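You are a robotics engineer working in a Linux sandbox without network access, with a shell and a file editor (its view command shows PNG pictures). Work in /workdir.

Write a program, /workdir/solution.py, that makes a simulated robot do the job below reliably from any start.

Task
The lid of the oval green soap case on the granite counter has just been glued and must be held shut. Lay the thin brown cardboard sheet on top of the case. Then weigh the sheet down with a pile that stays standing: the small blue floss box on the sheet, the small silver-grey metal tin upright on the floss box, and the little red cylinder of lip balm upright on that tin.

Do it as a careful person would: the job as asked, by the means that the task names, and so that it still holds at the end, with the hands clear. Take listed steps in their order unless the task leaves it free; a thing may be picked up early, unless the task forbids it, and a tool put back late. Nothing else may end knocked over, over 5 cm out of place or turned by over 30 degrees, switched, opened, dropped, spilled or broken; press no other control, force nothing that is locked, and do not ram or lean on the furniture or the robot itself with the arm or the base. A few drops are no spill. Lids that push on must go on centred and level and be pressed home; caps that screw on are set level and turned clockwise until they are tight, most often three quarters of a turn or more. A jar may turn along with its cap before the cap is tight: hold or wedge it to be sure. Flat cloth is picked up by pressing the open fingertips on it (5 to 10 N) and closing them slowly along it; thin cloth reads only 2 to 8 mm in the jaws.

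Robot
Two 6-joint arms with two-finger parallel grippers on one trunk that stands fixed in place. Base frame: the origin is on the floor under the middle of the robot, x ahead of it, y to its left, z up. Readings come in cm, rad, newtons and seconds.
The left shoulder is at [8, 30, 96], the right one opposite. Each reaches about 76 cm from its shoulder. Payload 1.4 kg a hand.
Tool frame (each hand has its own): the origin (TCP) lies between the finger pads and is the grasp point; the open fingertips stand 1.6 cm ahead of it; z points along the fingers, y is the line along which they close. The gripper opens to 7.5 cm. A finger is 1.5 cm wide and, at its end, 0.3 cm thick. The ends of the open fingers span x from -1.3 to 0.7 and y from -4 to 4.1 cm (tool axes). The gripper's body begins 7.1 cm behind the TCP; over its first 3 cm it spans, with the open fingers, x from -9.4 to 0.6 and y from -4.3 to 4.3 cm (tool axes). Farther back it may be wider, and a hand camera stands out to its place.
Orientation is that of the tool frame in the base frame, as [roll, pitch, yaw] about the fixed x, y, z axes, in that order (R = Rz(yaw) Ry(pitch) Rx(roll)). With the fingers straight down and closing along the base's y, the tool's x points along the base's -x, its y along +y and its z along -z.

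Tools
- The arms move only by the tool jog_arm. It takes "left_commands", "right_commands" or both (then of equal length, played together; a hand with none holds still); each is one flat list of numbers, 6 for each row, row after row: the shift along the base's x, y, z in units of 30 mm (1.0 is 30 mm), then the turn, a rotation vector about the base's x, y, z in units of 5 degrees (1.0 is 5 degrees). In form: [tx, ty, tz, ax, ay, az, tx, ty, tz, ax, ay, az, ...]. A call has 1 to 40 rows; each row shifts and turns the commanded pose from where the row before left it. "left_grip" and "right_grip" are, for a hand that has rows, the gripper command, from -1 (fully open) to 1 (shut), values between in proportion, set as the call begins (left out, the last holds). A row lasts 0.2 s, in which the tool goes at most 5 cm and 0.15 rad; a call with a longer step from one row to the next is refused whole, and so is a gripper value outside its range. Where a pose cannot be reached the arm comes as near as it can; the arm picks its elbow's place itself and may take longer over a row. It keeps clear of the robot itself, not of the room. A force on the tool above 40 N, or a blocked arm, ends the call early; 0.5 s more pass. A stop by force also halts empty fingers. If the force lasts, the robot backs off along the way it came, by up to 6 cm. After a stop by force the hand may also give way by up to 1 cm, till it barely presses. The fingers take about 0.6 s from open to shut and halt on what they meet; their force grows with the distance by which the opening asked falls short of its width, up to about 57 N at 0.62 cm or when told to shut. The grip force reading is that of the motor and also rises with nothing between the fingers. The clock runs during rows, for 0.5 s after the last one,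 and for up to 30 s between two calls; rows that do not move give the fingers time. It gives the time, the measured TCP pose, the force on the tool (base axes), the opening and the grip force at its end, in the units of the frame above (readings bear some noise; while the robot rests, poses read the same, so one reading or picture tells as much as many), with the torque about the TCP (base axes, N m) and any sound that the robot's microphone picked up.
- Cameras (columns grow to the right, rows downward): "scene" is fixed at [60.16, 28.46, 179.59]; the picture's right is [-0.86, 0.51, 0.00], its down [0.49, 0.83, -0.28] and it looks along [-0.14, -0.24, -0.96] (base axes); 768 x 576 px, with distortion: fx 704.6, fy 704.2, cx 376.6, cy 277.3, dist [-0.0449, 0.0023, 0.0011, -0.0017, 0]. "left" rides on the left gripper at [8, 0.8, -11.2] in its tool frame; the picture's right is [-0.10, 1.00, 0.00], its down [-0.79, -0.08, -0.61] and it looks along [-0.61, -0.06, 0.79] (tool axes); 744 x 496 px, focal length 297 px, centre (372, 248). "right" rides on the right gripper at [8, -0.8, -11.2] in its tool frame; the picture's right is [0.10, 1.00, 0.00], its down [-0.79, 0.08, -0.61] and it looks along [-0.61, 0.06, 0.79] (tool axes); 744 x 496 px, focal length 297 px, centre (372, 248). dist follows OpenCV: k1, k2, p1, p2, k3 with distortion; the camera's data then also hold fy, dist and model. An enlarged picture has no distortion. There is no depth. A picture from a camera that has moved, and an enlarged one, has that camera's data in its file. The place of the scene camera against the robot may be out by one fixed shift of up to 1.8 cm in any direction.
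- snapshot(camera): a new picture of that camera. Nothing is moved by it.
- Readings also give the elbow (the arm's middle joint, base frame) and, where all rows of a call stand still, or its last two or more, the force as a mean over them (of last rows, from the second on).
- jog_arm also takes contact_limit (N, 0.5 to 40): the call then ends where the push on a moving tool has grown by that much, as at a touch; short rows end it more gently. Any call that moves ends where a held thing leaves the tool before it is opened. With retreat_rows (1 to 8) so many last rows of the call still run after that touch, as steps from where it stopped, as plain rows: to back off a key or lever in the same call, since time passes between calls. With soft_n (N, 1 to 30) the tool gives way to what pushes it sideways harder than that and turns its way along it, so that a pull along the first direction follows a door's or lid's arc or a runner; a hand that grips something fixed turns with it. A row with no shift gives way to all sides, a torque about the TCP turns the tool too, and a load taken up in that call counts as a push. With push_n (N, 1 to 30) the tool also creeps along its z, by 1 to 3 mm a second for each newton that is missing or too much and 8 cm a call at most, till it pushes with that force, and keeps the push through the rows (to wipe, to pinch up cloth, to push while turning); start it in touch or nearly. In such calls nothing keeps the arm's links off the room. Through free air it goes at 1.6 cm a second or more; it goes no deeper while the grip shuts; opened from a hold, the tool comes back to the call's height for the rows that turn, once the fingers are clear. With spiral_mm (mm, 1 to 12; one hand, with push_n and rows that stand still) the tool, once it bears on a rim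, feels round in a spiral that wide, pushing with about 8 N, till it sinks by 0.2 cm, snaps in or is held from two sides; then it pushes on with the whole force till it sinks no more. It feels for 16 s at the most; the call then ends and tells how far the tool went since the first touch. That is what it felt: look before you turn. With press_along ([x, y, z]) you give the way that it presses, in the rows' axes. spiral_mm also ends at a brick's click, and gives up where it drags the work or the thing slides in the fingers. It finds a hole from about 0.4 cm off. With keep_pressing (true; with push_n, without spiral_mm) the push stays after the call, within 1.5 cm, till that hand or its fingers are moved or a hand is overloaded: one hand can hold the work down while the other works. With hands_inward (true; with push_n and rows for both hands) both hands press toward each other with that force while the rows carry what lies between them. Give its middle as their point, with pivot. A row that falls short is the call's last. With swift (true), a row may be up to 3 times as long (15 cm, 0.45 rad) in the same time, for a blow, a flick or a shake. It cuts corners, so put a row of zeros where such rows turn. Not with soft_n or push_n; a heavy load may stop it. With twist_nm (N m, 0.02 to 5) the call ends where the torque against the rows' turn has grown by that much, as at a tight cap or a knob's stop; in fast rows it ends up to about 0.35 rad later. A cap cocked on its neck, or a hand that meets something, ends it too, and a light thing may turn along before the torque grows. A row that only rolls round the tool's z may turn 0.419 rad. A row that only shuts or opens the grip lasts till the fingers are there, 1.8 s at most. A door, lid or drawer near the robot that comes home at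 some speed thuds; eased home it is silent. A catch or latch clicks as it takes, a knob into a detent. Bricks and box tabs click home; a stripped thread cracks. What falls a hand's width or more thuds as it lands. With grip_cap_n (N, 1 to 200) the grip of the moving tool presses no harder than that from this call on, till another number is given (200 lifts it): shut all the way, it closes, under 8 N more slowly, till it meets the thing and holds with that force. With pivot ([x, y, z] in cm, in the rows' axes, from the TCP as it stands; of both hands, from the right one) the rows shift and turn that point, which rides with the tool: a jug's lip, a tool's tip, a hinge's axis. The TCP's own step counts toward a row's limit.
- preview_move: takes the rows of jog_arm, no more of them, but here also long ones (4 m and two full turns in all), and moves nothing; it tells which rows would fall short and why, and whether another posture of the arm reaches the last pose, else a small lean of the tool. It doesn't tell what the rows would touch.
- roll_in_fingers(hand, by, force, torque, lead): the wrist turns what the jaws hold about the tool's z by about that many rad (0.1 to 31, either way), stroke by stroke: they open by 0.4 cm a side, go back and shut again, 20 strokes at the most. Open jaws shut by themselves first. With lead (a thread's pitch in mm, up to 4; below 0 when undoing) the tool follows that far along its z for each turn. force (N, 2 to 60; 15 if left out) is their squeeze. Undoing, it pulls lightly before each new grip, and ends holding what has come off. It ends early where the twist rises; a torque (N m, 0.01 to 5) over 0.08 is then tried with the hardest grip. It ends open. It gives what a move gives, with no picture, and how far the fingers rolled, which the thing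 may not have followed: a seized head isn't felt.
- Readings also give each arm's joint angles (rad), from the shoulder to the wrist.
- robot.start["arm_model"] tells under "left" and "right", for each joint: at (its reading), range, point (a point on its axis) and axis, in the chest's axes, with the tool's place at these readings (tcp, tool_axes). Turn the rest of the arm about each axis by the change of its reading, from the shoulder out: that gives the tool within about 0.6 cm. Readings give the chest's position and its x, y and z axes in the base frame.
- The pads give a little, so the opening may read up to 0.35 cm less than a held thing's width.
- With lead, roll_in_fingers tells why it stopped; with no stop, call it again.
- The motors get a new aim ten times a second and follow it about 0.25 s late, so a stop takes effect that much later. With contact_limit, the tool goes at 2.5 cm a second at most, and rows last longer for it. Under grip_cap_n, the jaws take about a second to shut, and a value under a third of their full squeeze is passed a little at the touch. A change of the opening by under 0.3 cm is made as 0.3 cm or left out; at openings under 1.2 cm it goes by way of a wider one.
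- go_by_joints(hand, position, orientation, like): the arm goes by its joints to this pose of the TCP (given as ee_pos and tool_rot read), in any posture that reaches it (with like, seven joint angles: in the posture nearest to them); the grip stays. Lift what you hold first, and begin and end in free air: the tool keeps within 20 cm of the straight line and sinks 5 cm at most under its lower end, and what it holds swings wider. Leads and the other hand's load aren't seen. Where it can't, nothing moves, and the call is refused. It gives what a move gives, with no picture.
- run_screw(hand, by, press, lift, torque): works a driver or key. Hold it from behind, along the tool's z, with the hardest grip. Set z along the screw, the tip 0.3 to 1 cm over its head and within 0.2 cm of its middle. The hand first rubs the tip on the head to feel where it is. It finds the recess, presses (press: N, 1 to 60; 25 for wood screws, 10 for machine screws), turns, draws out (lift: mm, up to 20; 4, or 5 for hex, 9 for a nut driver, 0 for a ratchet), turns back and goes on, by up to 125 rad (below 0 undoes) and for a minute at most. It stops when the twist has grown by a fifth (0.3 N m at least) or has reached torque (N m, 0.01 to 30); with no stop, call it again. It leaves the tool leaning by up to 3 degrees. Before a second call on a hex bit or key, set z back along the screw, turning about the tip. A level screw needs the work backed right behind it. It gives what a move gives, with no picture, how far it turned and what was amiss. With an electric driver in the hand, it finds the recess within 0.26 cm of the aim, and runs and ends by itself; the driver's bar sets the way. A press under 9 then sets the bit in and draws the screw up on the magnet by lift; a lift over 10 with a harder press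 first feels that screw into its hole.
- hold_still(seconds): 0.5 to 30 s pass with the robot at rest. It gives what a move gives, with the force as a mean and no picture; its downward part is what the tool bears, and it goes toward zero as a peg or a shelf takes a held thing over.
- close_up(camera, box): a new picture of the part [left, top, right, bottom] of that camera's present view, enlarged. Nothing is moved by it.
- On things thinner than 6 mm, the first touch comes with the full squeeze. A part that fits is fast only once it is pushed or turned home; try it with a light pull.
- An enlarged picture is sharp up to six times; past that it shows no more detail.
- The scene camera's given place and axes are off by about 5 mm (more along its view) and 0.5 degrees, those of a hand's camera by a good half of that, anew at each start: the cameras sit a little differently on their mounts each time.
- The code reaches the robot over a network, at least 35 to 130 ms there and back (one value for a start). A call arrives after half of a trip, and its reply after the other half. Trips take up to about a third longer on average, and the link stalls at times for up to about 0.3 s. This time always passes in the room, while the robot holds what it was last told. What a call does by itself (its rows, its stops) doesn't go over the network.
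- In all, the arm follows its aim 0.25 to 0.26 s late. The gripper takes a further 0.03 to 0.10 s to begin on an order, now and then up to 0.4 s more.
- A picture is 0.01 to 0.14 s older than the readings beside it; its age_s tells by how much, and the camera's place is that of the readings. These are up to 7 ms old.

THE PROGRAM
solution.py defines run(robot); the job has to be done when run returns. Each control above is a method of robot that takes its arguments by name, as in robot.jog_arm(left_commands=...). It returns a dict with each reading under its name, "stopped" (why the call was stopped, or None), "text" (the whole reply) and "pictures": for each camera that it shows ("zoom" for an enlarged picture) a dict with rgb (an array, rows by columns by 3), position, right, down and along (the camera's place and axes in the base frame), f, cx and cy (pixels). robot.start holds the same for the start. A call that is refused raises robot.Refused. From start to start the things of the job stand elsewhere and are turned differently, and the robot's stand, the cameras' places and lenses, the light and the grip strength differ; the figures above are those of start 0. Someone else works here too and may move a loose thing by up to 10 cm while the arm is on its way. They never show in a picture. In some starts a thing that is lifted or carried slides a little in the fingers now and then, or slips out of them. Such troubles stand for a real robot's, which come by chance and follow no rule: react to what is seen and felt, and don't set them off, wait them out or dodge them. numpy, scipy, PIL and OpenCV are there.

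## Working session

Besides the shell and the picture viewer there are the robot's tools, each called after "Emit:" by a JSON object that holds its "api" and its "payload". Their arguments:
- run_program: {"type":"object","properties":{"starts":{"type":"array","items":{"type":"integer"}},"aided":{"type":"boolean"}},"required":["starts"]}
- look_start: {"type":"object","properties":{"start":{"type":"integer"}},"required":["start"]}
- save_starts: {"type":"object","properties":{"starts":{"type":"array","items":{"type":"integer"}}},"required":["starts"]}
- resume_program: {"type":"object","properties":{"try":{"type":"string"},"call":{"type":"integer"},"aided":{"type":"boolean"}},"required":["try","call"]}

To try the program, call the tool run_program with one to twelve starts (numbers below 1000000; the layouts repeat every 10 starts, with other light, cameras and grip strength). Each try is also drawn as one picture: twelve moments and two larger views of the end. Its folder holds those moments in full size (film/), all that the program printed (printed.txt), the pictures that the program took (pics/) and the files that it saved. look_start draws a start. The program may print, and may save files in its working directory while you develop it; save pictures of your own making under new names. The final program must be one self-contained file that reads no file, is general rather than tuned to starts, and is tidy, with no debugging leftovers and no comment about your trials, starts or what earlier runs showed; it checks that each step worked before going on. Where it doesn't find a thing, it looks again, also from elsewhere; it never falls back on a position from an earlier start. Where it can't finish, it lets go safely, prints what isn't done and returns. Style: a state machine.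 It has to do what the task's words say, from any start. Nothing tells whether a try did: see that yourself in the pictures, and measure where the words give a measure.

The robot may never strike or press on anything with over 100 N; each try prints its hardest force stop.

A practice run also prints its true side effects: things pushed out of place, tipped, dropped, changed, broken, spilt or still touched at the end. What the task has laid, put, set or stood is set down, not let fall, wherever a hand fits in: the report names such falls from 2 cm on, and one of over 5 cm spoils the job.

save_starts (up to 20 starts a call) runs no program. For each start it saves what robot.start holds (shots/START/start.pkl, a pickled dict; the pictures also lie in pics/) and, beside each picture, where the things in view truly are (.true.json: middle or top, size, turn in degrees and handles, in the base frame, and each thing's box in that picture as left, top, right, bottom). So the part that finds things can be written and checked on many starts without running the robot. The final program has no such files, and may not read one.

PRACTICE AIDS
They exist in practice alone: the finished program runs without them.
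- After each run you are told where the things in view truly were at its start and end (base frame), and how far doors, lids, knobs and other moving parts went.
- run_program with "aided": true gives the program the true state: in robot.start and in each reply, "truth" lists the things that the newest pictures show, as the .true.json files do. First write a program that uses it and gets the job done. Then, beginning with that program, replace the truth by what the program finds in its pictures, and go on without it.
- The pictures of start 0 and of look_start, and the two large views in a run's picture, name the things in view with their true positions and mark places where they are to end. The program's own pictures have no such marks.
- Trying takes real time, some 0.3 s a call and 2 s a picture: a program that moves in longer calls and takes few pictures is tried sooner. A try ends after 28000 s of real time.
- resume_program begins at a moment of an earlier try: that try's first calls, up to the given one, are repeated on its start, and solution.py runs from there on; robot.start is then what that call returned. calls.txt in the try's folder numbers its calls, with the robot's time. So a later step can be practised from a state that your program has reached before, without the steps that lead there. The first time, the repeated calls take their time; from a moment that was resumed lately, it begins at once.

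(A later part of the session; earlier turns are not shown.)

```bash
cd /workdir && cat src/50_planning.py
```

```text
# ---------------------------------------------------------------- planning

STANDOFF = 7.0
HOVER = 3.0
CRAMPED = -1.8


class Room:
    """The counter, and the poses of the things that rest on it or on the pile."""

    PLINTH = block((-8, 17), (-42, 42), (78, 85.5))
    CLUTTER_HEIGHT = 20.0

    def __init__(self, counter):
        self.counter, self.poses = counter, {}

    def solids(self, without=()):
        return [(thing.solid, pose) for thing, pose in self.poses.items() if thing not in without]

    def from_things(self, points, without=(), far=6.0):
        out = np.full(points.shape[:-1], far)
        for solid, pose in self.solids(without):
            near = np.linalg.norm(points - pose(solid.middle), axis=-1) < solid.radius + far
            out[near] = np.minimum(out[near], solid.distance(pose.inverse()(points[near])))
        return out

    def from_furniture(self, points):
        counter = self.counter
        wall = np.maximum(counter.left - points[..., 1], counter.front - 5 - points[..., 0])
        clutter = np.maximum(counter.from_clutter(points), points[..., 2] - counter.z - self.CLUTTER_HEIGHT)
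        slab = counter.slab.distance(counter.corner.inverse()(points))
        return np.minimum.reduce([wall, clutter, slab, self.PLINTH.distance(points)])

    def clearance(self, tools, skin, without=()):
        """The room that each point of a hand has to spare at each of an array of tool poses."""
        points, margins = tools(skin[0]), skin[1]
        return np.minimum(self.from_things(points, without), self.from_furniture(points)) - margins

    def having(self, thing, pose):
        """The room as it would be with a thing at another pose, or without it."""
        other = Room(self.counter)
        other.poses = {key: value for key, value in {**self.poses, thing: pose}.items() if value is not None}
        return other

    def top_of(self, thing):
        return self.poses[thing](thing.size[2] * UP)

    def bears(self, support):
        """Whether something rests on a thing."""
        feet = np.array([np.r_[pose(thing.solid.middle)[:2], pose(thing.solid.corners)[:, 2].min() - 0.2]
                         for thing, pose in self.poses.items()])
        return np.any(support.solid.distance(self.poses[support].inverse()(feet)) < 0.1 * (feet[:, 2] > self.counter.z))

    def stacked(self):
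        """How many things of the pile, from the case up, stand as they should."""
        for count, (support, thing) in enumerate(zip(PILE, PILE[1:]), 1):
            if support not in self.poses or thing not in self.poses or self.poses[thing].tilt > 0.1:
                return count
            offset = self.poses[thing].p - self.top_of(support)
            if np.hypot(*offset[:2]) > 1.2 or abs(offset[2]) > 0.5:
                return count
        return len(PILE)

    def spots(self, thing):
        """Places, close together, at which a thing may have come to rest: on the counter or on another thing."""
        spots = [self.counter.spots()]
        for support, pose in self.poses.items():
            if pose.tilt < 0.1:
                xs, ys = combinations(*(np.arange(1.3 - half, half - 1.2, 0.6) for half in support.size[:2] / 2))
                spots.append(pose(np.c_[xs, ys, np.full(len(xs), support.size[2])]))
        spots = np.concatenate(spots)
        cluttered = (self.counter.from_clutter(spots) < 0.5) & (thing in self.counter.identified)
        return spots[(self.from_things(spots + 0.25 * UP) > 0) & ~cluttered]

    def free_spots(self, thing, count):
        """Places on the counter at which a thing could stand by itself within easy reach, the best first."""
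        counter, spots = self.counter, self.counter.spots()
        radius = np.hypot(*thing.size[:2]) / 2
        from_edge = np.minimum.reduce([spots[:, 0] - counter.front, spots[:, 1] - counter.right,
                                       counter.from_basin(spots)]) - radius
        from_others = np.minimum.reduce([self.from_things(spots + 2 * UP, [thing], 15.0), counter.left - spots[:, 1],
                                         counter.from_clutter(spots) - 1]) - radius
        merits = (np.minimum(from_others, 7) + np.minimum(from_edge, 2) - 0.3 * (spots[:, 0] - counter.front)
                  + 0.2 * np.minimum(np.linalg.norm(spots - self.poses[CASE].p, axis=1), 25))
        out = []
        for k in np.argsort(-merits):
            if min(from_edge[k], from_others[k]) > 0.7 and all(np.linalg.norm(spots[k] - spot) > 3 for spot in out):
                out.append(spots[k])
        return out[:count]


def route(arm, room, goal, wanted=2.5):
    """Postures by which an arm gets to a goal posture, well clear of everything and with its load kept low."""
    skin = arm.skin(arm.opening, arm.load)
    ends = arm.forward(np.array([arm.posture, goal]))
    spare = room.clearance(ends, skin).min(1)
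    lifts, backs = combinations((0, 2, 4, 7, 10, 14), (0, 4, 9))
    layers = [arm.posture[None]]
    for share in (0, 0.5, 1):
        seed = arm.posture + share * (goal - arm.posture)
        place = ends.p[0] + share * (ends.p[1] - ends.p[0])
        places = place + np.outer(lifts, UP) - np.outer(backs, level(heading(place - arm.shoulder)))
        layers.append(arm.solve(Pose(places, np.tile(arm.forward(seed).R, (len(places), 1, 1))), seed)[0])
    layers.append(goal[None])

    def effort(before, after):
        i, j = combinations(range(len(before)), range(len(after)))
        start, stop = arm.forward(before).at(i), arm.forward(after).at(j)
        cost = span(start.twist_to(stop))
        if arm.load:
            counter, way = room.counter, np.linspace(start.p, stop.p, 5)
            exposed = ~counter.on_top(way, 2.0) | (counter.from_basin(way) < 3.0)
            cost *= 1 + (0.1 * (way[..., 2] - counter.z) + 2.0 * exposed).mean(0)
        return cost.reshape(len(before), -1)

    @cache
    def risk(layer, i, j):
        before, after = layers[layer][i], layers[layer + 1][j]
        length = span(arm.forward(before).twist_to(arm.forward(after)))
        tools = arm.forward(np.linspace(before, after, 2 + int(length / 1.5)))
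        away = np.linalg.norm(tools.p[:, None] - ends.p, axis=-1)
        clear = room.clearance(tools, skin).min(1)
        if np.any(clear < np.minimum(0, (spare - 0.1 + 0.1 * away).min(1))):
            return np.inf
        return 15 * length * np.maximum(np.minimum(wanted, (spare + 0.4 * away).min(1)) - clear, 0).mean()

    efforts = [effort(before, after) for before, after in zip(layers, layers[1:])]
    totals = efforts[0][0, :, None, None] + efforts[1][:, :, None] + efforts[2] + efforts[3][:, 0]
    best, chosen = np.inf, None
    for flat in np.argsort(totals, axis=None):
        cost, nodes = totals.flat[flat], (0, *np.unravel_index(flat, totals.shape), 0)
        if cost > best - 2:
            break
        for layer in (0, 3, 1, 2):
            cost += risk(layer, nodes[layer], nodes[layer + 1]) if cost < best else 0
        if cost < best:
            best, chosen = cost, nodes
    if chosen is None:
        raise Trouble(f"the {arm.side} arm has no clear way")
    return np.array([layer[k] for layer, k in zip(layers, chosen)])


def backed(tools, share=1.0):
    return tools.shifted(-share * STANDOFF * tools.R[..., 2])


def opening_for(thing):
    return 5.0 if thing is SHEET else min(WIDEST, thing.size[0] + 2.4)


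def holds(thing, toppled):
    """Tool poses in a thing's frame by which to hold it, in arrays that come to the same once it is held."""
    if thing is SHEET:
        half_x, half_y, half_z = thing.size / 2
        edges = [((x, -half_y, half_z), 90 * DEG) for x in (-7.5, -5, 0, 5, 7.5)] + [((-half_x, 0, half_z), 0.0)]
        ends, backs = combinations((0, np.pi), (0.0, 0.3, 0.6))
        for (place, inward), skew, roll in product(edges, (-20, -10, 0, 10, 20), (-90, 90)):
            tools = aimed(place - np.outer(backs, level(inward)), inward + skew * DEG + 0 * ends, 90 * DEG, roll * DEG)
            yield standing((0, 0, 0), ends) @ tools
    else:
        yaws = np.arange(0, 360, 10 if thing.round else 90) * DEG
        for (height, back), pitch in product(thing.grips, np.arange(20, 86, 5) * DEG):
            yield aimed(height * UP - back * level(yaws), yaws, pitch)


def leaned(tools, lean, rise):
    """Tool poses tipped nose down and raised."""
    across = np.cross(UP, level(heading(tools.R[..., 2])))
    return tools.twisted(np.c_[np.outer(rise, UP), across * lean[:, None]])


def leans(thing):
    return np.array([3, 6, 9, 12] if thing is SHEET else [0]) * DEG


def rate(arm, room, thing, tools):
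    """How well an arm can come to each tool pose, work the fingers there and leave; minus infinity: not at all."""
    merits = np.full(len(tools.p), -np.inf)
    skin = arm.skin(opening_for(thing))
    tips = skin[0][:, 2] > -0.5
    askew = 1 - np.cos(heading(tools.p - arm.shoulder) - heading(tools.R[..., 2]))
    live = np.nonzero(askew < 1.2)[0]
    clear = np.full((len(live), len(tips)), np.inf)
    for share in (0, 1, 0.6, 0.3):
        clear = np.minimum(clear, room.clearance(backed(tools.at(live), share), skin, [thing]))
        free = (clear.min(1) > -0.4) & (clear[:, tips].min(1) > -0.1)
        live, clear = live[free], clear[free]
        if not len(live):
            return merits
    tools = tools.at(live)
    postures, slack = arm.solve(tools, arm.facing(tools))
    for other in (backed(tools), tools.shifted(2 * UP)):
        slack = np.minimum(slack, arm.solve(other, postures)[1] + 0.05)
    strain = (0.5 * np.exp(-clear[:, tips].min(1) / 0.4) + np.exp(-clear[:, ~tips].min(1) / 0.7)
              + 4 * np.maximum(-clear.min(1), 0) + np.exp(-np.abs(slack) / 0.2) + 0.3 * askew[live])
    merits[live] = np.where(slack > 0.02, -strain, -np.inf)
    return merits


def best_pick(arm, room, thing, group):
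    """Merit, tool pose and hold of the best way to take up a thing by one of a group of holds."""
    k, lean = combinations(range(len(group.p)), leans(thing))
    tools = leaned(room.poses[thing] @ group.at(k), lean, np.minimum(10 * lean, 0.9))
    beyond = np.maximum(np.abs(group.p[k]) - thing.solid.corners.max(0), 0).sum(1)
    merits = rate(arm, room, thing, tools) - 4 * lean - beyond
    best = merits.argmax()
    return merits[best], tools.at(best), group.at(k[best])


def best_place(arm, room, thing, spot, seat, rest=ORIGIN):
    """Merit and tool pose of the best way to set a thing, which sits in the tool at `seat`, down on a spot."""
    hold = rest @ seat.inverse()
    swing, lean = combinations(np.arange(-50, 51, 10) * DEG, leans(thing))
    yaws = heading(spot - arm.shoulder) + swing - heading(hold.R[:, 2])
    far_edge = 3.5 if spot[2] > room.counter.z + 1 else 7.0
    tools = leaned(standing(spot, yaws) @ hold, lean, (far_edge - hold.p @ hold.R[:, 2]) * np.sin(lean))
    merits = rate(arm, room, thing, tools) - 4 * lean
    merits[room.from_things((tools @ seat)(thing.solid.skin) + 0.5 * UP, [thing]).min(1) < 0] = -np.inf
    return merits.max(), tools.at(merits.argmax())


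# `pick` is the tool's pose at which a thing is taken, `goal` the thing's pose when it has come to its `spot`.
Plan = namedtuple("Plan", "merit arm thing pick goal spot")
NO_PLAN = Plan(-np.inf, *[None] * 5)


def plan_move(arms, room, thing, spot):
    """The best plan to bring a thing to a spot."""
    best = NO_PLAN
    if room.bears(thing):
        return best
    for arm, group in product(arms, list(holds(thing, room.poses[thing].tilt > 1))):
        merit, pick, hold = best_pick(arm, room, thing, group)
        if thing is not SHEET:
            merit -= 0.6 * abs(np.pi - hold.tilt - 50 * DEG) + 0.2 * np.hypot(*hold.p[:2]) + hold.p[2] / thing.size[2]
            merit += 0.6
        if merit > best.merit:
            place_merit, place = best_place(arm, room, thing, spot, hold.inverse())
            if merit + place_merit > best.merit:
                best = Plan(merit + place_merit, arm, thing, pick, place @ hold.inverse(), spot)
    return best


def plan_step(arms, room, thing, spot, movable, cramped):
    """A plan to bring a thing to its spot or, if that is too cramped, to set one of the `movable` things aside first."""
    chosen = plan_move(arms, room, thing, spot)
    best = chosen.merit
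    for mover in movable if best <= cramped else ():
        if mover is thing or plan_move(arms, room.having(mover, None), thing, spot).merit > best + 0.6:
            for aside in room.free_spots(mover, 8):
                first = plan_move(arms, room, mover, aside)
                if 0.5 * first.merit - 0.6 > best:
                    merit = 0.5 * first.merit + plan_move(arms, room.having(mover, first.goal), thing, spot).merit - 0.4
                    if merit > best:
                        best, chosen = merit, first
    return chosen


def plan_landing(plan, room, spots):
    """A plan renewed for the load as it sits: upright on one of the spots, else aside, if need be as it hangs."""
    arm, (thing, seat) = plan.arm, plan.arm.load
    asides = room.free_spots(thing, 8)
    as_it_hangs = thing.resting((arm.pose @ seat).R)
    for rest, spot in [*product([ORIGIN], spots + asides), *product([as_it_hangs], asides)]:
        merit, place = best_place(arm, room, thing, spot, seat, rest)
        if merit > -np.inf:
            return plan._replace(goal=place @ seat, spot=spot)
    raise Trouble(f"there is no place for the {thing.name}")


def seated(thing, seat):
    """How a thing sits in the tool once the fingers have shut on it: in their middle, a flat one square to them."""
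    if thing is SHEET:
        normal = seat.R[:, 2]
        seat = ORIGIN.twisted(np.r_[0, 0, 0, np.cross(normal, (0, np.sign(normal[1]), 0))]) @ seat
    return seat.shifted((0, -seat(thing.solid.middle)[1], 0))


def lift_off(arm, room):
    """The shift that lifts a load and takes it away from whatever stands close by."""
    points, margins = arm.skin(arm.opening, arm.load)
    shifts = np.r_[[(0, 0, 0)], 1.5 * level(np.arange(8) * 45 * DEG)] + 2 * UP
    way = arm.pose(points) + np.multiply.outer((0.3, 0.6, 1.0), shifts)[:, :, None]
    clear = np.minimum(room.from_things(way) - margins, 1.0).min(-1).sum(0)
    crowded = (room.from_furniture(way[-1]) - margins).min(-1) < 0
    return shifts[np.argmax(clear - 5 * crowded - 0.2 * np.linalg.norm(shifts, axis=1))]
```

```bash
cd /workdir && cat src/60_job.py
```

```text
# ---------------------------------------------------------------- the scene camera

class Overhead:
    """The scene camera: whole pictures, close-ups, and the search for things in them."""

    def __init__(self, robot, arms):
        self.robot, self.arms = robot, arms
        self.whole = View(robot.start["pictures"]["scene"])

    def look(self):
        self.whole = View(self.robot.snapshot(camera="scene")["pictures"]["scene"])
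        return self.whole

    def zoom(self, low, high):
        """A close-up that takes in the pixels from `low` to `high`."""
        size = np.array(self.whole.size)
        box = size * np.clip(np.max((high - low + 16) / size), 1 / 6, 1)
        corner = np.clip((low + high - box) / 2, 0, size - box)
        return View(self.robot.close_up(camera="scene", box=np.r_[corner, corner + box].astype(int).tolist())
                    ["pictures"]["zoom"])

    def close_up(self, thing, pose):
        pixels = self.whole.project(pose(thing.solid.corners))
        return self.zoom(pixels.min(0) - 10, pixels.max(0) + 10)

    def blockers(self, room, thing):
        return room.solids([thing]) + [part for arm in self.arms for part in arm.bulk() + arm.held()]

    def glance(self, room, thing):
        """The fit, in the last whole picture, of a thing at its known place."""
        return fit_resting(self.whole, thing, room.poses[thing], self.blockers(room, thing))

    def check(self, room, thing, pose, rise=0.0):
        """The fit, in a close-up, of a thing that rests at about `pose`."""
        return fit_resting(self.close_up(thing, pose), thing, pose, self.blockers(room, thing), rise=rise)

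    def search(self, room, thing, rise=0.0):
        """The pose of a thing, wherever and however it rests, or None."""
        blockers, view, found = self.blockers(room, thing), None, []
        for rough in search(self.whole, thing, room.spots(thing), blockers)[:5]:
            if view is None or not view.shows(view.project(rough.pose(thing.solid.corners))).all():
                if found:
                    continue
                view = self.close_up(thing, rough.pose)
            fit = fit_resting(view, thing, rough.pose, blockers, rise=rise)
            found += [fit] if fit.good else []
        return max(found, key=lambda fit: likeness(view, thing, fit)).pose if found else None

    def map_room(self):
        """Map the counter from close-ups. Its height follows from how large the sheet looks."""
        room = Room(Counter([self.look()], COUNTER_HEIGHT, (28, -25), (100, 70)))
        sheet = self.search(room, SHEET, rise=1.5)
        if sheet is None:
            raise Trouble("the cardboard sheet is not to be seen")
        rough = room.counter
        xs, ys = combinations((rough.front, rough.front + 40), (rough.right, rough.left))
        pixels = self.whole.project(np.c_[xs, ys, np.full(4, rough.z)])
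        low, high = np.maximum(pixels.min(0), 0), np.minimum(pixels.max(0), self.whole.size)
        half = (high - low) / 2
        tiles = [self.zoom(low + half * k, low + half * k + half) for k in np.array([(0, 0), (0, 1), (1, 0), (1, 1)])]
        room = Room(Counter([self.whole] + tiles, sheet.p[2], (rough.front - 10, rough.right - 10), (100, 70)))
        room.poses[SHEET] = sheet
        room.counter.fit_edges(self.whole, room.poses.items())
        return room


# ---------------------------------------------------------------- the job

COUNTER_HEIGHT = 86.0
SQUEEZE = 16.0
MOST_SETBACKS = 12
MOST_STEPS = 200


class State(Enum):
    UNFOLD = auto()
    MAP = auto()
    CALIBRATE = auto()
    SURVEY = auto()
    SEARCH = auto()
    PLAN = auto()
    REACH = auto()
    GRASP = auto()
    CARRY = auto()
    ALIGN = auto()
    SET_DOWN = auto()
    RELEASE = auto()
    RECOVER = auto()
    GIVE_UP = auto()
    DONE = auto()


class Job:
    """The state machine. Each state is the method of that name, which returns the next state or raises Trouble."""

    def __init__(self, robot):
        self.robot = robot
        self.arms = [Arm(robot, side) for side in ("left", "right")]
        self.overhead = Overhead(robot, self.arms)
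        self.room, self.task, self.landing, self.restart = None, NO_PLAN, None, State.UNFOLD
        self.screened = set()
        self.steps = self.setbacks = self.detours = 0

    def run(self):
        state = State.UNFOLD
        while state is not State.DONE:
            self.steps += 1
            if self.steps > MOST_STEPS or self.setbacks == MOST_SETBACKS:
                state = State.GIVE_UP
            try:
                state = getattr(self, state.name.lower())()
            except (Trouble, self.robot.Refused) as trouble:
                print(f"{state.name}: {trouble}")
                self.setbacks += 1
                state = State.RECOVER

    # ---- moving

    def travel(self, arm, goal, exact=True):
        """Bring the tool through free air to a pose, or, if that need not be exact, as near as it comes."""
        postures, slack = arm.solve(goal.at(None), arm.facing(goal.at(None)))
        if exact and slack[0] < 0:
            raise Trouble(f"the {arm.side} arm can't reach there")
        arm.follow(route(arm, self.room, postures[0]), 1.5 if arm.load else 2.5)

    def rest_posture(self, arm):
        rest = aimed([arm.shoulder * [1, 1, 0] + (18, 0, COUNTER_HEIGHT + 16)], [0.0], 30 * DEG)
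        return arm.solve(rest, arm.facing(rest))[0][0]

    def parked(self, arm):
        return np.abs(arm.posture - self.rest_posture(arm)).max() < 0.2

    def park(self, arm):
        """Take an empty hand away, by a wide berth while the place of something isn't known."""
        if not arm.load and not self.parked(arm):
            arm.follow(route(arm, self.room, self.rest_posture(arm), 6.0 if self.missing() else 2.5), 2.5)

    def lookouts(self, arm):
        """Postures, high over the counter's front, from which a hand's camera sees much of the granite."""
        counter, side = self.room.counter, np.sign(arm.shoulder[1])
        xs, ys, swings, pitches, rolls = combinations((-6, 0, 6), (4, 12, 20, 30, 40), (-20, 0, 20), (35, 55),
                                                      (-40, 0, 40, 90 * side))
        places = np.c_[counter.front + xs, counter.right + ys, np.full(len(xs), counter.z + 17)]
        tools = aimed(places, heading(places - arm.shoulder) + swings * DEG, pitches * DEG, rolls * DEG)
        postures, slack = arm.solve(tools, arm.facing(tools))
        clear = self.room.clearance(tools, arm.skin(WIDEST)).min(1)
        granite = counter.grid(25)[counter.granite[::25, ::25] > 0]
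        seen = (tools @ arm.mount).inverse()(granite)
        x, y, depth = np.moveaxis(seen, -1, 0)
        shown = ((np.abs(x) < 1.1 * depth) & (-y < 0.75 * depth) & (y < 0.1 * depth) & (depth < 45)).sum(1)
        return postures[(slack > 0.15) & (clear > 4.5) & (shown > 50)]

    def look_from(self, arm, posture):
        arm.follow(route(arm, self.room, posture, wanted=4.5), 2.5)
        return self.look(arm)

    # ---- seeing

    def look(self, arm):
        """A picture from a hand, whose true pose is learnt from it where it shows the granite."""
        view = arm.look()
        arm.locate(view, self.room.counter, self.room.solids())
        return view

    def missing(self):
        held = [arm.load[0] for arm in self.arms if arm.load]
        return [thing for thing in PILE if thing not in self.room.poses and thing not in held]

    def note(self, thing, pose):
        """Take down where a thing is, or that this isn't known."""
        self.room = self.room.having(thing, pose)
        if pose and thing not in self.room.counter.identified:
            self.room.counter.identify(self.overhead.whole, thing, pose)

    def find_things(self):
        """Check the known places from the top down, and search for whatever isn't there."""
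        self.overhead.look()
        self.screened.clear()
        for thing in reversed(PILE):
            if thing in self.room.poses and not self.room.bears(thing):
                fit = self.overhead.check(self.room, thing, self.room.poses[thing])
                if fit.good or fit.visible > 0.5:
                    self.note(thing, fit.pose if fit.good else None)
        for thing in self.missing():
            self.note(thing, self.overhead.search(self.room, thing))

    def sight(self, arm, view, things):
        """Fit a group of resting things in a hand's view; the fit is that of the first."""
        group = [(thing, self.room.poses[thing]) for thing in things]
        thing, pose = group[0]
        free = freedom((0.4, 0.4, 0.2), (0, 0, 0.03 * (len(things) == 1 and thing.shows_yaw(pose))))
        return fit_outline(group, [view], free, self.room.solids(things) + arm.jaws() + arm.held())

    def watch(self, view):
        """The things' fits in the working hand's view, after making sure that none of them has been moved."""
        self.overhead.look()
        near = {thing: self.sight(self.task.arm, view, [thing]) for thing in self.room.poses}
        for thing in near.keys() - self.screened:
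            fits = near[thing], self.overhead.glance(self.room, thing)
            if any(fit.gone for fit in fits) and not any(fit.good for fit in fits):
                raise Trouble(f"the {thing.name} is no longer where it was")
        return near

    def aim(self):
        """Correct the planned grip by where the hand's camera sees the thing; whether it does."""
        thing = self.task.thing
        fit = self.watch(self.look(self.task.arm))[thing]
        if fit.good and thing is not SHEET:
            self.task = self.task._replace(pick=fit.pose @ self.room.poses[thing].inverse() @ self.task.pick)
            self.room.poses[thing] = fit.pose
        return fit.good or thing is SHEET

    def check_load(self):
        """A view from the working hand, by which is seen how its load sits in the fingers by now."""
        arm = self.task.arm
        view, (thing, seat) = self.look(arm), arm.load
        if arm.empty:
            raise Trouble(f"the {thing.name} is not in the fingers")
        tool = arm.pose
        pose = tool @ seat
        if thing is SHEET:
            seen_in = self.overhead.close_up(thing, pose)
            blockers = [part for other in self.arms for part in other.bulk()]
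            free, slips = freedom((0.5, 0, 0.5), (0, 0.05, 0), tool.R), tool.R[:, 2]
        else:
            seen_in, blockers = view, arm.jaws() + self.room.solids()
            free, slips = freedom((0.35, 0.07, 0.35), (0.005, 0.08, 0.005), tool.R), -UP
        carry = lever(pose.p - tool.p)
        fit = best_fit(thing, [pose], seen_in, carry @ free, blockers)
        if not fit.good or fit.edge < 0.7:
            guesses = [tool.twisted(np.r_[way * slips, turn * tool.R[:, 1]]) @ seat
                       for way, turn in product((0, 1.2, 2.4), (0, -0.3, 0.3))]
            other = best_fit(thing, guesses, seen_in, carry @ free, blockers)
            fit = other if other.merit > fit.merit + 0.05 else fit
        if fit.good:
            arm.load = thing, tool.inverse() @ fit.pose
        return view

    def on_pile(self):
        return self.task.spot[2] > self.room.counter.z + 1

    def target(self):
        """The tool pose, by a new look at the load and the pile, at which the load just rests on its spot."""
        arm, goal = self.task.arm, self.task.goal
        view = self.check_load()
        self.watch(view)
        if self.on_pile() and self.task.thing is not SHEET:
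            pile = PILE[:PILE.index(self.task.thing)][:-3:-1]
            fit = self.sight(arm, view, pile)
            if fit.good:
                goal = goal.shifted(fit.pose.p - self.room.poses[pile[0]].p)
        return goal @ arm.load[1].inverse()

    # ---- states

    def unfold(self):
        """Take the arms out of the scene camera's way."""
        for arm in self.arms:
            if arm.pose.p[2] < COUNTER_HEIGHT + 8:
                arm.slide(np.array([-3, 0, 9.5, 0, -10 * DEG, 0]), 2.0)
            arm.follow(np.array([arm.posture, self.rest_posture(arm)]), 2.5)
            arm.find_fingers()
        self.restart = State.MAP
        return State.MAP

    def map(self):
        self.room = self.overhead.map_room()
        self.note(SHEET, self.room.poses[SHEET])
        self.find_things()
        self.restart = State.CALIBRATE
        return State.CALIBRATE

    def calibrate(self):
        """Look at the granite from wherever a hand's true pose is least known, till it is known everywhere."""
        for arm in self.arms:
            postures = self.lookouts(arm)
            for _ in range(min(9, len(postures) - 1)):
                doubts = arm.doubt(postures)
                if doubts.max() < 0.42:
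                    break
                k = np.argmax(doubts + 10 * (np.abs(postures[:, 5]) < 0.5) * (doubts > 2))
                self.look_from(arm, postures[k])
                postures = np.delete(postures, k, 0)
            self.park(arm)
            if not len(postures) or np.median(arm.doubt(postures)) > 0.6:
                raise Trouble(f"the {arm.side} hand can't tell where it is")
        self.restart = State.SURVEY
        return State.SURVEY

    def survey(self):
        for arm in self.arms:
            self.park(arm)
        self.find_things()
        return State.SEARCH if self.missing() else State.PLAN

    def search(self):
        """Look with the hands' cameras for what the scene camera doesn't show."""
        for arm in (arm for arm in self.arms if not arm.load):
            for posture in np.random.default_rng(self.setbacks).permutation(self.lookouts(arm))[:3]:
                view = self.look_from(arm, posture)
                for thing in self.missing():
                    fits = search(view, thing, self.room.spots(thing), self.room.solids() + arm.jaws())
                    if fits and fits[0].good:
                        self.note(thing, fits[0].pose)
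                        self.screened.add(thing)
                if not self.missing():
                    self.park(arm)
                    return State.PLAN
            self.park(arm)
        raise Trouble("not to be seen: " + ", ".join(thing.name for thing in self.missing()))

    def plan(self):
        stacked = self.room.stacked()
        if stacked == len(PILE):
            return State.DONE
        thing, spot = PILE[stacked], self.room.top_of(PILE[stacked - 1])
        if any(arm.load for arm in self.arms):
            self.task = plan_landing(self.task, self.room, [spot] if thing is self.task.thing else [])
            return State.CARRY
        cramped = CRAMPED if thing is not SHEET and self.detours < 3 else -np.inf
        self.task = plan_step(self.arms, self.room, thing, spot, PILE[max(stacked, 2):], cramped)
        if self.task is NO_PLAN:
            raise Trouble(f"no hand can bring the {thing.name} to the pile")
        return State.REACH

    def reach(self):
        """Come before the thing with open fingers, and aim them by the hand's camera."""
        arm = self.task.arm
        arm.open(opening_for(self.task.thing))
        high = backed(self.task.pick)
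        self.travel(arm, high.shifted(UP * max(0, self.room.counter.z + 11 - high.p[2])), exact=False)
        self.aim()
        self.travel(arm, backed(self.task.pick))
        seen = self.aim()
        arm.settle(backed(self.task.pick, 0.55), 0.2)
        if not self.aim() and not seen:
            raise Trouble(f"the hand's camera doesn't show the {self.task.thing.name}")
        arm.settle(self.task.pick)
        return State.GRASP

    def grasp(self):
        arm, thing = self.task.arm, self.task.thing
        self.aim()
        arm.settle(self.task.pick)
        arm.shut(SQUEEZE)
        pose = self.room.poses.pop(thing)
        arm.load = thing, seated(thing, arm.pose.inverse() @ pose)
        arm.slide(np.r_[lift_off(arm, self.room), 0, 0, 0])
        self.check_load()
        self.task = plan_landing(self.task, self.room, [self.task.spot])
        return State.CARRY

    def carry(self):
        arm = self.task.arm
        self.travel(arm, (self.task.goal @ arm.load[1].inverse()).shifted(HOVER * UP), exact=False)
        return State.ALIGN

    def align(self):
        """Bring the load level and close over its spot. If it has slid in the fingers, plan its landing anew."""
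        arm = self.task.arm
        for height in (1.6, 1.0, 1.0, 1.0):
            seat = arm.load[1]
            self.landing = self.target()
            if span(seat.twist_to(arm.load[1])) > 2.5:
                self.task = plan_landing(self.task, self.room, [self.task.spot])
                return State.CARRY
            miss = arm.pose.twist_to(self.landing)
            if np.hypot(*miss[:2]) < 0.2 and np.hypot(*miss[3:5]) < 1.5 * DEG and miss[2] > -1.3:
                break
            arm.settle(self.landing.shifted(height * UP))
        return State.SET_DOWN

    def set_down(self):
        arm = self.task.arm
        arm.lower(self.landing)
        miss = self.target().p - arm.pose.p
        if np.hypot(*miss[:2]) > 0.9 or miss[2] < -0.7:
            raise Trouble(f"the {self.task.thing.name} has not come down on its spot")
        return State.RELEASE

    def release(self):
        arm = self.task.arm
        thing, seat = arm.load
        pose = arm.pose @ seat
        arm.open(arm.opening + 0.8)
        arm.open(opening_for(thing))
        arm.load = None
        self.note(thing, standing(self.task.spot, heading(pose.R[:, 0])) if pose.tilt < 0.3 else pose)
        self.detours += not self.on_pile()
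        arm.slide(arm.pose.twist_to(backed(arm.pose)))
        self.look(arm)
        return State.SURVEY

    def recover(self):
        """Back away from whatever went wrong. A load waits over the place that it came from."""
        arm = self.task.arm
        if arm and not self.parked(arm):
            if arm.empty:
                arm.load = None
                arm.open(opening_for(self.task.thing))
            arm.slide(np.r_[2 * UP if arm.load else UP - 0.7 * STANDOFF * arm.pose.R[:, 2], 0, 0, 0])
            self.find_things()
            if arm.load:
                self.travel(arm, self.task.pick.shifted(HOVER * UP), exact=False)
        return self.restart

    def give_up(self):
        """Set down what is held, take the hands away and tell what isn't done."""
        for arm in self.arms if self.room else ():
            with suppress(Trouble, self.robot.Refused):
                if not arm.empty:
                    self.task = plan_landing(self.task, self.room, [])
                    self.carry()
                    arm.lower(self.task.goal @ arm.load[1].inverse())
                    self.release()
                self.park(arm)
        print("Not on the pile:", ", ".join(thing.name for thing in PILE[self.room.stacked() if self.room else 1:]))
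        return State.DONE


def run(robot):
    Job(robot).run()
```

```bash
cd /workdir && cat dev/debug.py dev/ed.py dev/lg.sh dev/show.py dev/lib.py dev/seat.py dev/t16.py dev/t22.py; ls runs; ls runs/012_start8 | head -30
```

```text
# ======== dev wrapper
import pickle, time, traceback
np.set_printoptions(precision=2, suppress=True, linewidth=200)
LOG, FITS, STATE = [], [], {'truth': None, 'state': '', 'n': 0}
def say(*a):
    LOG.append(' '.join(str(x) for x in a))
_vinit = View.__init__
def vinit(self, picture):
    _vinit(self, picture); self.picture = picture; self.truth = STATE['truth']; self.call = STATE['n']
View.__init__ = vinit
_fit = fit_outline
def fit_outline(group, views, free, blockers=()):
    f = _fit(group, views, free, blockers)
    v = views[0]; kind = 'hand' if v.size[0] == 744 else 'zoom' if v.K[0, 0] > 900 else 'scene'
    tw = group[0][1].twist_to(f.pose)
    if (kind != 'scene' or f.gone and STATE['state'] not in ('map', 'survey', 'recover')) and f.visible > 0.1:
        say(f"   fit#{len(FITS)} {kind} {group[0][0].name}x{len(group)} d{tw[:3]} r{np.degrees(tw[3:]).round(1)} e{f.edge:.2f} c{f.colour:.2f} v{f.visible:.2f}{'' if f.good else ' GONE' if f.gone else ' BAD'}")
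    FITS.append(dict(state=STATE['state'], kind=kind, picture=v.picture, pose=tuple(v.pose), group=[(t.name, tuple(p)) for t, p in group], free=free,
                     blockers=[(s.corners, tuple(p)) for s, p in blockers], fit=(tuple(f.pose), *f[1:]), truth=v.truth))
    return f
_locate = Arm.locate
def locate(self, view, counter, blockers):
    before, d = self.pose, self.doubt(self.posture)
    ok = _locate(self, view, counter, blockers)
    tw = before.twist_to(self.pose)
    say(f"   locate {self.side} {'ok' if ok else '--'} doubt {d:.2f} d{tw[:3]} r{np.degrees(tw[3:]).round(1)}")
    return ok
Arm.locate = locate
_slide = Arm.slide
def slide(self, twist, step=0.6):
    before = self.pose
    _slide(self, twist, step)
    got = before.twist_to(self.pose)
    say(f"     slide {twist[:3]} {np.degrees(twist[3:]).round(1)} got {got[:3]} {np.degrees(got[3:]).round(1)} lag {(self.command.p - self.reading.p).round(1)} F{np.round(STATE['reply'][self.side + '_ft_force']).astype(int)}")
Arm.slide = slide
class Spy:
    def __init__(self, robot):
        self.robot, self.start, self.Refused = robot, robot.start, robot.Refused
        STATE['truth'] = robot.start.get('truth')
    def __getattr__(self, name):
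        def call(**k):
            r = getattr(self.robot, name)(**k); STATE['n'] += 1
            if r.get('truth') is not None: STATE['truth'] = r['truth']
            if r.get('clock'): STATE['clock'] = r['clock']
            if 'left_ft_force' in r: STATE['reply'] = r
            for word in ('out of reach', 'thud', 'sound', 'heard'):
                if word in r.get('text', ''): say('   !!', STATE['n'], [l for l in r['text'].split('\n') if word in l][0][:200]); break
            if r.get('stopped'): say('   !! stopped', r['stopped'])
            return r
        return call
def wrap(name):
    f = getattr(Job, name)
    def g(self):
        STATE['state'] = name; say(f"{name.upper()} call {STATE['n']} t={STATE.get('clock', 0):.0f}")
        try:
            out = f(self)
        except Trouble as t:
            say('  TROUBLE', t); raise
        t = self.task
        if name == 'plan' and out is not State.DONE: say(f"  {t.thing.name} {t.arm.side} merit {t.merit:.2f} yaw {np.degrees(heading(t.pick.R[:, 2])):.0f} pitch {180 - np.degrees(t.pick.tilt):.0f} spot {t.spot} grip {(self.room.poses[t.thing].inverse() @ t.pick).p if t.thing in self.room.poses else ''}")
        if name == 'grasp': say(f"  opening {t.arm.opening}")
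        return out
    setattr(Job, name, g)
for s in State:
    if hasattr(Job, s.name.lower()): wrap(s.name.lower())
def run(robot):
    t0 = time.time(); job = None
    try:
        job = Job(Spy(robot)); job.run()
    except Exception:
        print(traceback.format_exc()[-700:])
    open('log.txt', 'w').write('\n'.join(LOG) + '\n')
    pickle.dump(FITS, open('fits.pkl', 'wb'))
    if job.room: pickle.dump({k: v for k, v in vars(job.room.counter).items() if k not in ('slab', 'corner', 'identified')}, open('counter.pkl', 'wb'))
    print(f"stacked {job.room.stacked() if job.room else 0} setbacks {job.setbacks} detours {job.detours} calls {STATE['n']} real {time.time() - t0:.0f}s")
def sub(path, old, new):
    path='/workdir/src/'+path if '/' not in path else path
    s=open(path).read(); assert s.count(old)==1, (path, s.count(old), old[:80]); open(path,'w').write(s.replace(old,new))
def cut(path, start, stop, new):
    path='/workdir/src/'+path if '/' not in path else path
    s=open(path).read(); assert s.count(start)==1,(path,s.count(start),start); i=s.index(start); j=s.index(stop,i+1) if stop else len(s)
    open(path,'w').write(s[:i]+new+s[j:])
S,V,C,A,P,J='10_shapes.py','20_vision.py','30_counter.py','40_arm.py','50_planning.py','60_job.py'
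#!/bin/sh
# usage: lg.sh run-prefix from-regex [exclude-regex]
sed -n "/$2/,\$p" /workdir/runs/$1*/log.txt | grep -v "${3:-XXXX}" | sed 's/\([ \[-]\)0\./\1./g; s/\([ecv]\)0\./\1./g; s/  */ /g; s/cardboard //; s/soap //; s/lip //; s/ box//; s/\[ /[/g; s/ \]/]/g' | cut -c1-140
exec(open('/workdir/dev/lib.py').read())
ims=[]
for a in sys.argv[1:]:
    run,ks=a.split(':'); F=load(run)
    for k in ks.split(','):
        f=F[int(k.rstrip('mf'))]; g,v,free,bl=unpack(f)
        im=draw(v,g,[g[0][1],Pose(*f['fit'][0])],mask=patches(v,*g[0])[0][1] if 'm' in k else None,zoom=.6 if 'f' in k else None); cv2.putText(im,f'{run}:{k}',(3,14),0,.45,(255,255,255)); ims.append(im)
sheet(ims)
import sys,pickle,time,json,glob
exec(''.join(open(f).read() for f in sorted(glob.glob('/workdir/src/[0-9]*.py'))))
np.set_printoptions(precision=2,suppress=True,linewidth=190)
THINGS={t.name:t for t in PILE}
def load(run): return pickle.load(open(glob.glob(f'/workdir/runs/{run}*/fits.pkl')[0],'rb'))
def unpack(f):
    v=View(f['picture']); v.pose=Pose(*f['pose'])
    return [(THINGS[n],Pose(*p)) for n,p in f['group']],v,f['free'],[(Solid(c),Pose(*p)) for c,p in f['blockers']]
def draw(v,group,poses,size=(372,330),mask=None,zoom=None):
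    im=v.rgb.copy() if mask is None else np.dstack([(v.colour(mask)*255).astype(np.uint8)]*3)
    c=v.project(group[0][1](group[0][0].solid.corners)); mid=(c.min(0)+c.max(0))/2; k=zoom or min(3,.62*min(size)/np.ptp(c,axis=0).max())
    sg=-1 if v.size[0]==744 else 1
    M=np.array([[sg*k,0,size[0]/2-sg*k*mid[0]],[0,sg*k,size[1]/2-sg*k*mid[1]]]); im=cv2.warpAffine(im,M,size)
    for pose,col in zip(poses,((255,255,0),(255,0,255))):
        for th,p in group:
            for so,_ in patches(v,th,p):
                for u in v.project(outline(v,so,pose@group[0][1].inverse()@p,60)[0]): cv2.circle(im,tuple(np.rint(M@np.r_[u,1]).astype(int)),1,col,-1)
    return im
def sheet(ims,cols=4,out='/workdir/dev/m.png'):
    ims=ims+[ims[0]*0]*(-len(ims)%cols)
    cv2.imwrite(out,np.vstack([np.hstack(ims[i:i+cols]) for i in range(0,len(ims),cols)])[...,::-1])
exec(open('/workdir/dev/lib.py').read())
# seat history of a held thing in the hand camera: re-fit widely
F=load(sys.argv[1]); name=sys.argv[2]; last=None; ims=[]; seen=set(); out=[]
for k,f in enumerate(F):
    if f['kind']=='hand' and f['group'][0][0].startswith(name) and f['free'].shape[1]==6 and id(f['picture']) not in seen:
        seen.add(id(f['picture']))
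        same=[(g['fit'][1]+.5*g['fit'][2],j) for j,g in enumerate(F[k:k+10],k) if g['picture'] is f['picture'] and g['free'].shape[1]==6]
        j=max(same)[1]; g=F[j]; cam=Pose(*g['pose']); P=Pose(*g['fit'][0]); rel=cam.inverse()@P; th=THINGS[f['group'][0][0]]
        if f['state']=='grasp': ref=cam.inverse()@Pose(*f['group'][0][1]); out.append('\n')
        r=ref.inverse()@rel; d=r(th.solid.middle)-th.solid.middle
        out.append(f"#{j}{f['state'][0]} dz{d[2]:.1f} h{np.hypot(*d[:2]):.1f} t{np.degrees(r.tilt):.0f} e{g['fit'][1]:.1f}|")
print(''.join(out).replace('0.','.'))
exec(open('/workdir/dev/lib.py').read())
np.set_printoptions(precision=1,suppress=True,linewidth=170)
N={'soap case':'soap box','tin':'small tin'}
def desc(t): return f"y{np.degrees(heading(t.R[:,2])):.0f} p{180-np.degrees(t.tilt):.0f}"
def setup(s):
    d=pickle.load(open(f'/workdir/shots/{s}/start.pkl','rb')); T={t['name']:t for t in json.load(open(f'/workdir/shots/{s}/pics/000_scene.true.json'))['things']}
    class R: start=d
    arms=[Arm(R,h) for h in('left','right')]
    v=View(d['pictures']['scene']); C=Counter([v],86,(28,-25),(100,70)); S=np.array(T['cardboard sheet']['centre'])
    C.front,C.right,C.left=S[0]-3,S[1]-13.75,S[1]+40; C.corner=standing((C.front,C.right,86)); room=Room(C); C.basin=(S[:2]+(25.9,13.7),16.0)
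    g=C.grid()[...,:2]-S[:2]; C.clutter=np.maximum(0,np.min([np.linalg.norm(g-c,axis=-1)-r for c,r in(((4.5,38),2.8),((12,38),2.8),((23,35),6))],0))
    for th in PILE:
        t=T[N.get(th.name,th.name)]; room.poses[th]=standing((*t['centre'][:2],86),t['yaw']*DEG)
    return arms,room,S
if __name__=='__main__' and 't16' in sys.argv[0]:
  for s in map(int,sys.argv[1:]):
    arms,room,S=setup(s); line=f'{s}:'
    while room.stacked()<5:
        k=room.stacked(); spot=room.top_of(PILE[k-1]); t0=time.time()
        p=plan_step(arms,room,PILE[k],spot,PILE[max(2,k):],CRAMPED if k>1 else -np.inf); th=p.thing; t1=time.time()
        if p is NO_PLAN: line+=' | NONE'; break
        a=p.arm; seat=seated(th,p.pick.inverse()@room.poses[th]); pl=p.goal@seat.inverse(); hold=seat.inverse()
        a.posture=a.solve(aimed([(24,np.sign(a.shoulder[1])*29,102)],[0],30*DEG),a.zero)[0][0]; a.opening=opening_for(th)
        sol=lambda t:a.solve(t.at(None),a.facing(t.at(None)))[0][0]
        r=route(a,room,sol(backed(p.pick))); a.posture=sol(p.pick); a.reading=a.forward(a.posture); a.load=(th,seat); a.opening=th.size[2 if th is SHEET else 0]; del room.poses[th]
        sh=lift_off(a,room); a.posture=sol(p.pick.shifted(sh)); q=plan_landing(p,room,[p.spot]); pl=q.goal@hold; r=route(a,room,sol(pl.shifted(HOVER*UP))); a.load=None
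        line+=f" | {'' if p.spot is spot else 'ASIDE '+th.name}{'' if q.spot is p.spot else ' CHANGED'} {a.side[0]} {p.merit:.1f} {hold.p[:2] if th is SHEET else np.r_[hold.p[2],np.hypot(*hold.p[:2])]} {desc(p.pick)} > {desc(pl)} {t1-t0:.0f}s"
        room.poses[th]=standing(q.spot,heading(q.goal.R[:,0]))
    print(line)
exec(open('/workdir/dev/lib.py').read())
for fn in glob.glob('runs/*/fric.pkl'):
    st,log=pickle.load(open(fn,'rb'))
    for side in('left','right'):
        ch=Chain(st['arm_model'][side],np.array(st['chest position'])); L=[l for l in log if l[0]==side]
        res=np.array([ch.nominal(l[2])[0].twist_to(Pose(*l[3])) for l in L])
        print(fn,side,'fk resid sd',res[:,:3].std(0).round(3),np.degrees(res[:,3:].std(0)).round(3),'max',np.abs(res[:,:3]).max().round(2))
        cmd=Pose(*L[0][3]); rows=[]
        for a,b in zip(L,L[1:]):
            cmd=reduce(Pose.twisted,b[1],cmd); t,J,_=ch.nominal(b[2])
            lag=np.linalg.solve(J,Pose(*b[3]).twist_to(cmd)); rows.append(np.r_[np.degrees(b[2]-a[2]),np.degrees(lag)])
        R=np.array(rows)
        for j in range(6):
            p,m=R[R[:,j]>.25,6+j],R[R[:,j]<-.25,6+j]
            print(f'   j{j+1} + {np.median(p):.2f}±{p.std():.2f}  - {np.median(m):.2f}±{m.std():.2f}',end='')
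        print()
print(st['arm_model']['left'])
002_start0
003_start0
004_start0
004_start1
004_start6
004_start9
005_start8
006_start6
008_start1
009_start1
010_start1
010_start4
010_start9
011_start1
011_start8
012_start3
012_start8
calls.txt
counter.pkl
film
film.png
fits.pkl
log.txt
pics
printed.txt
solution.py
```

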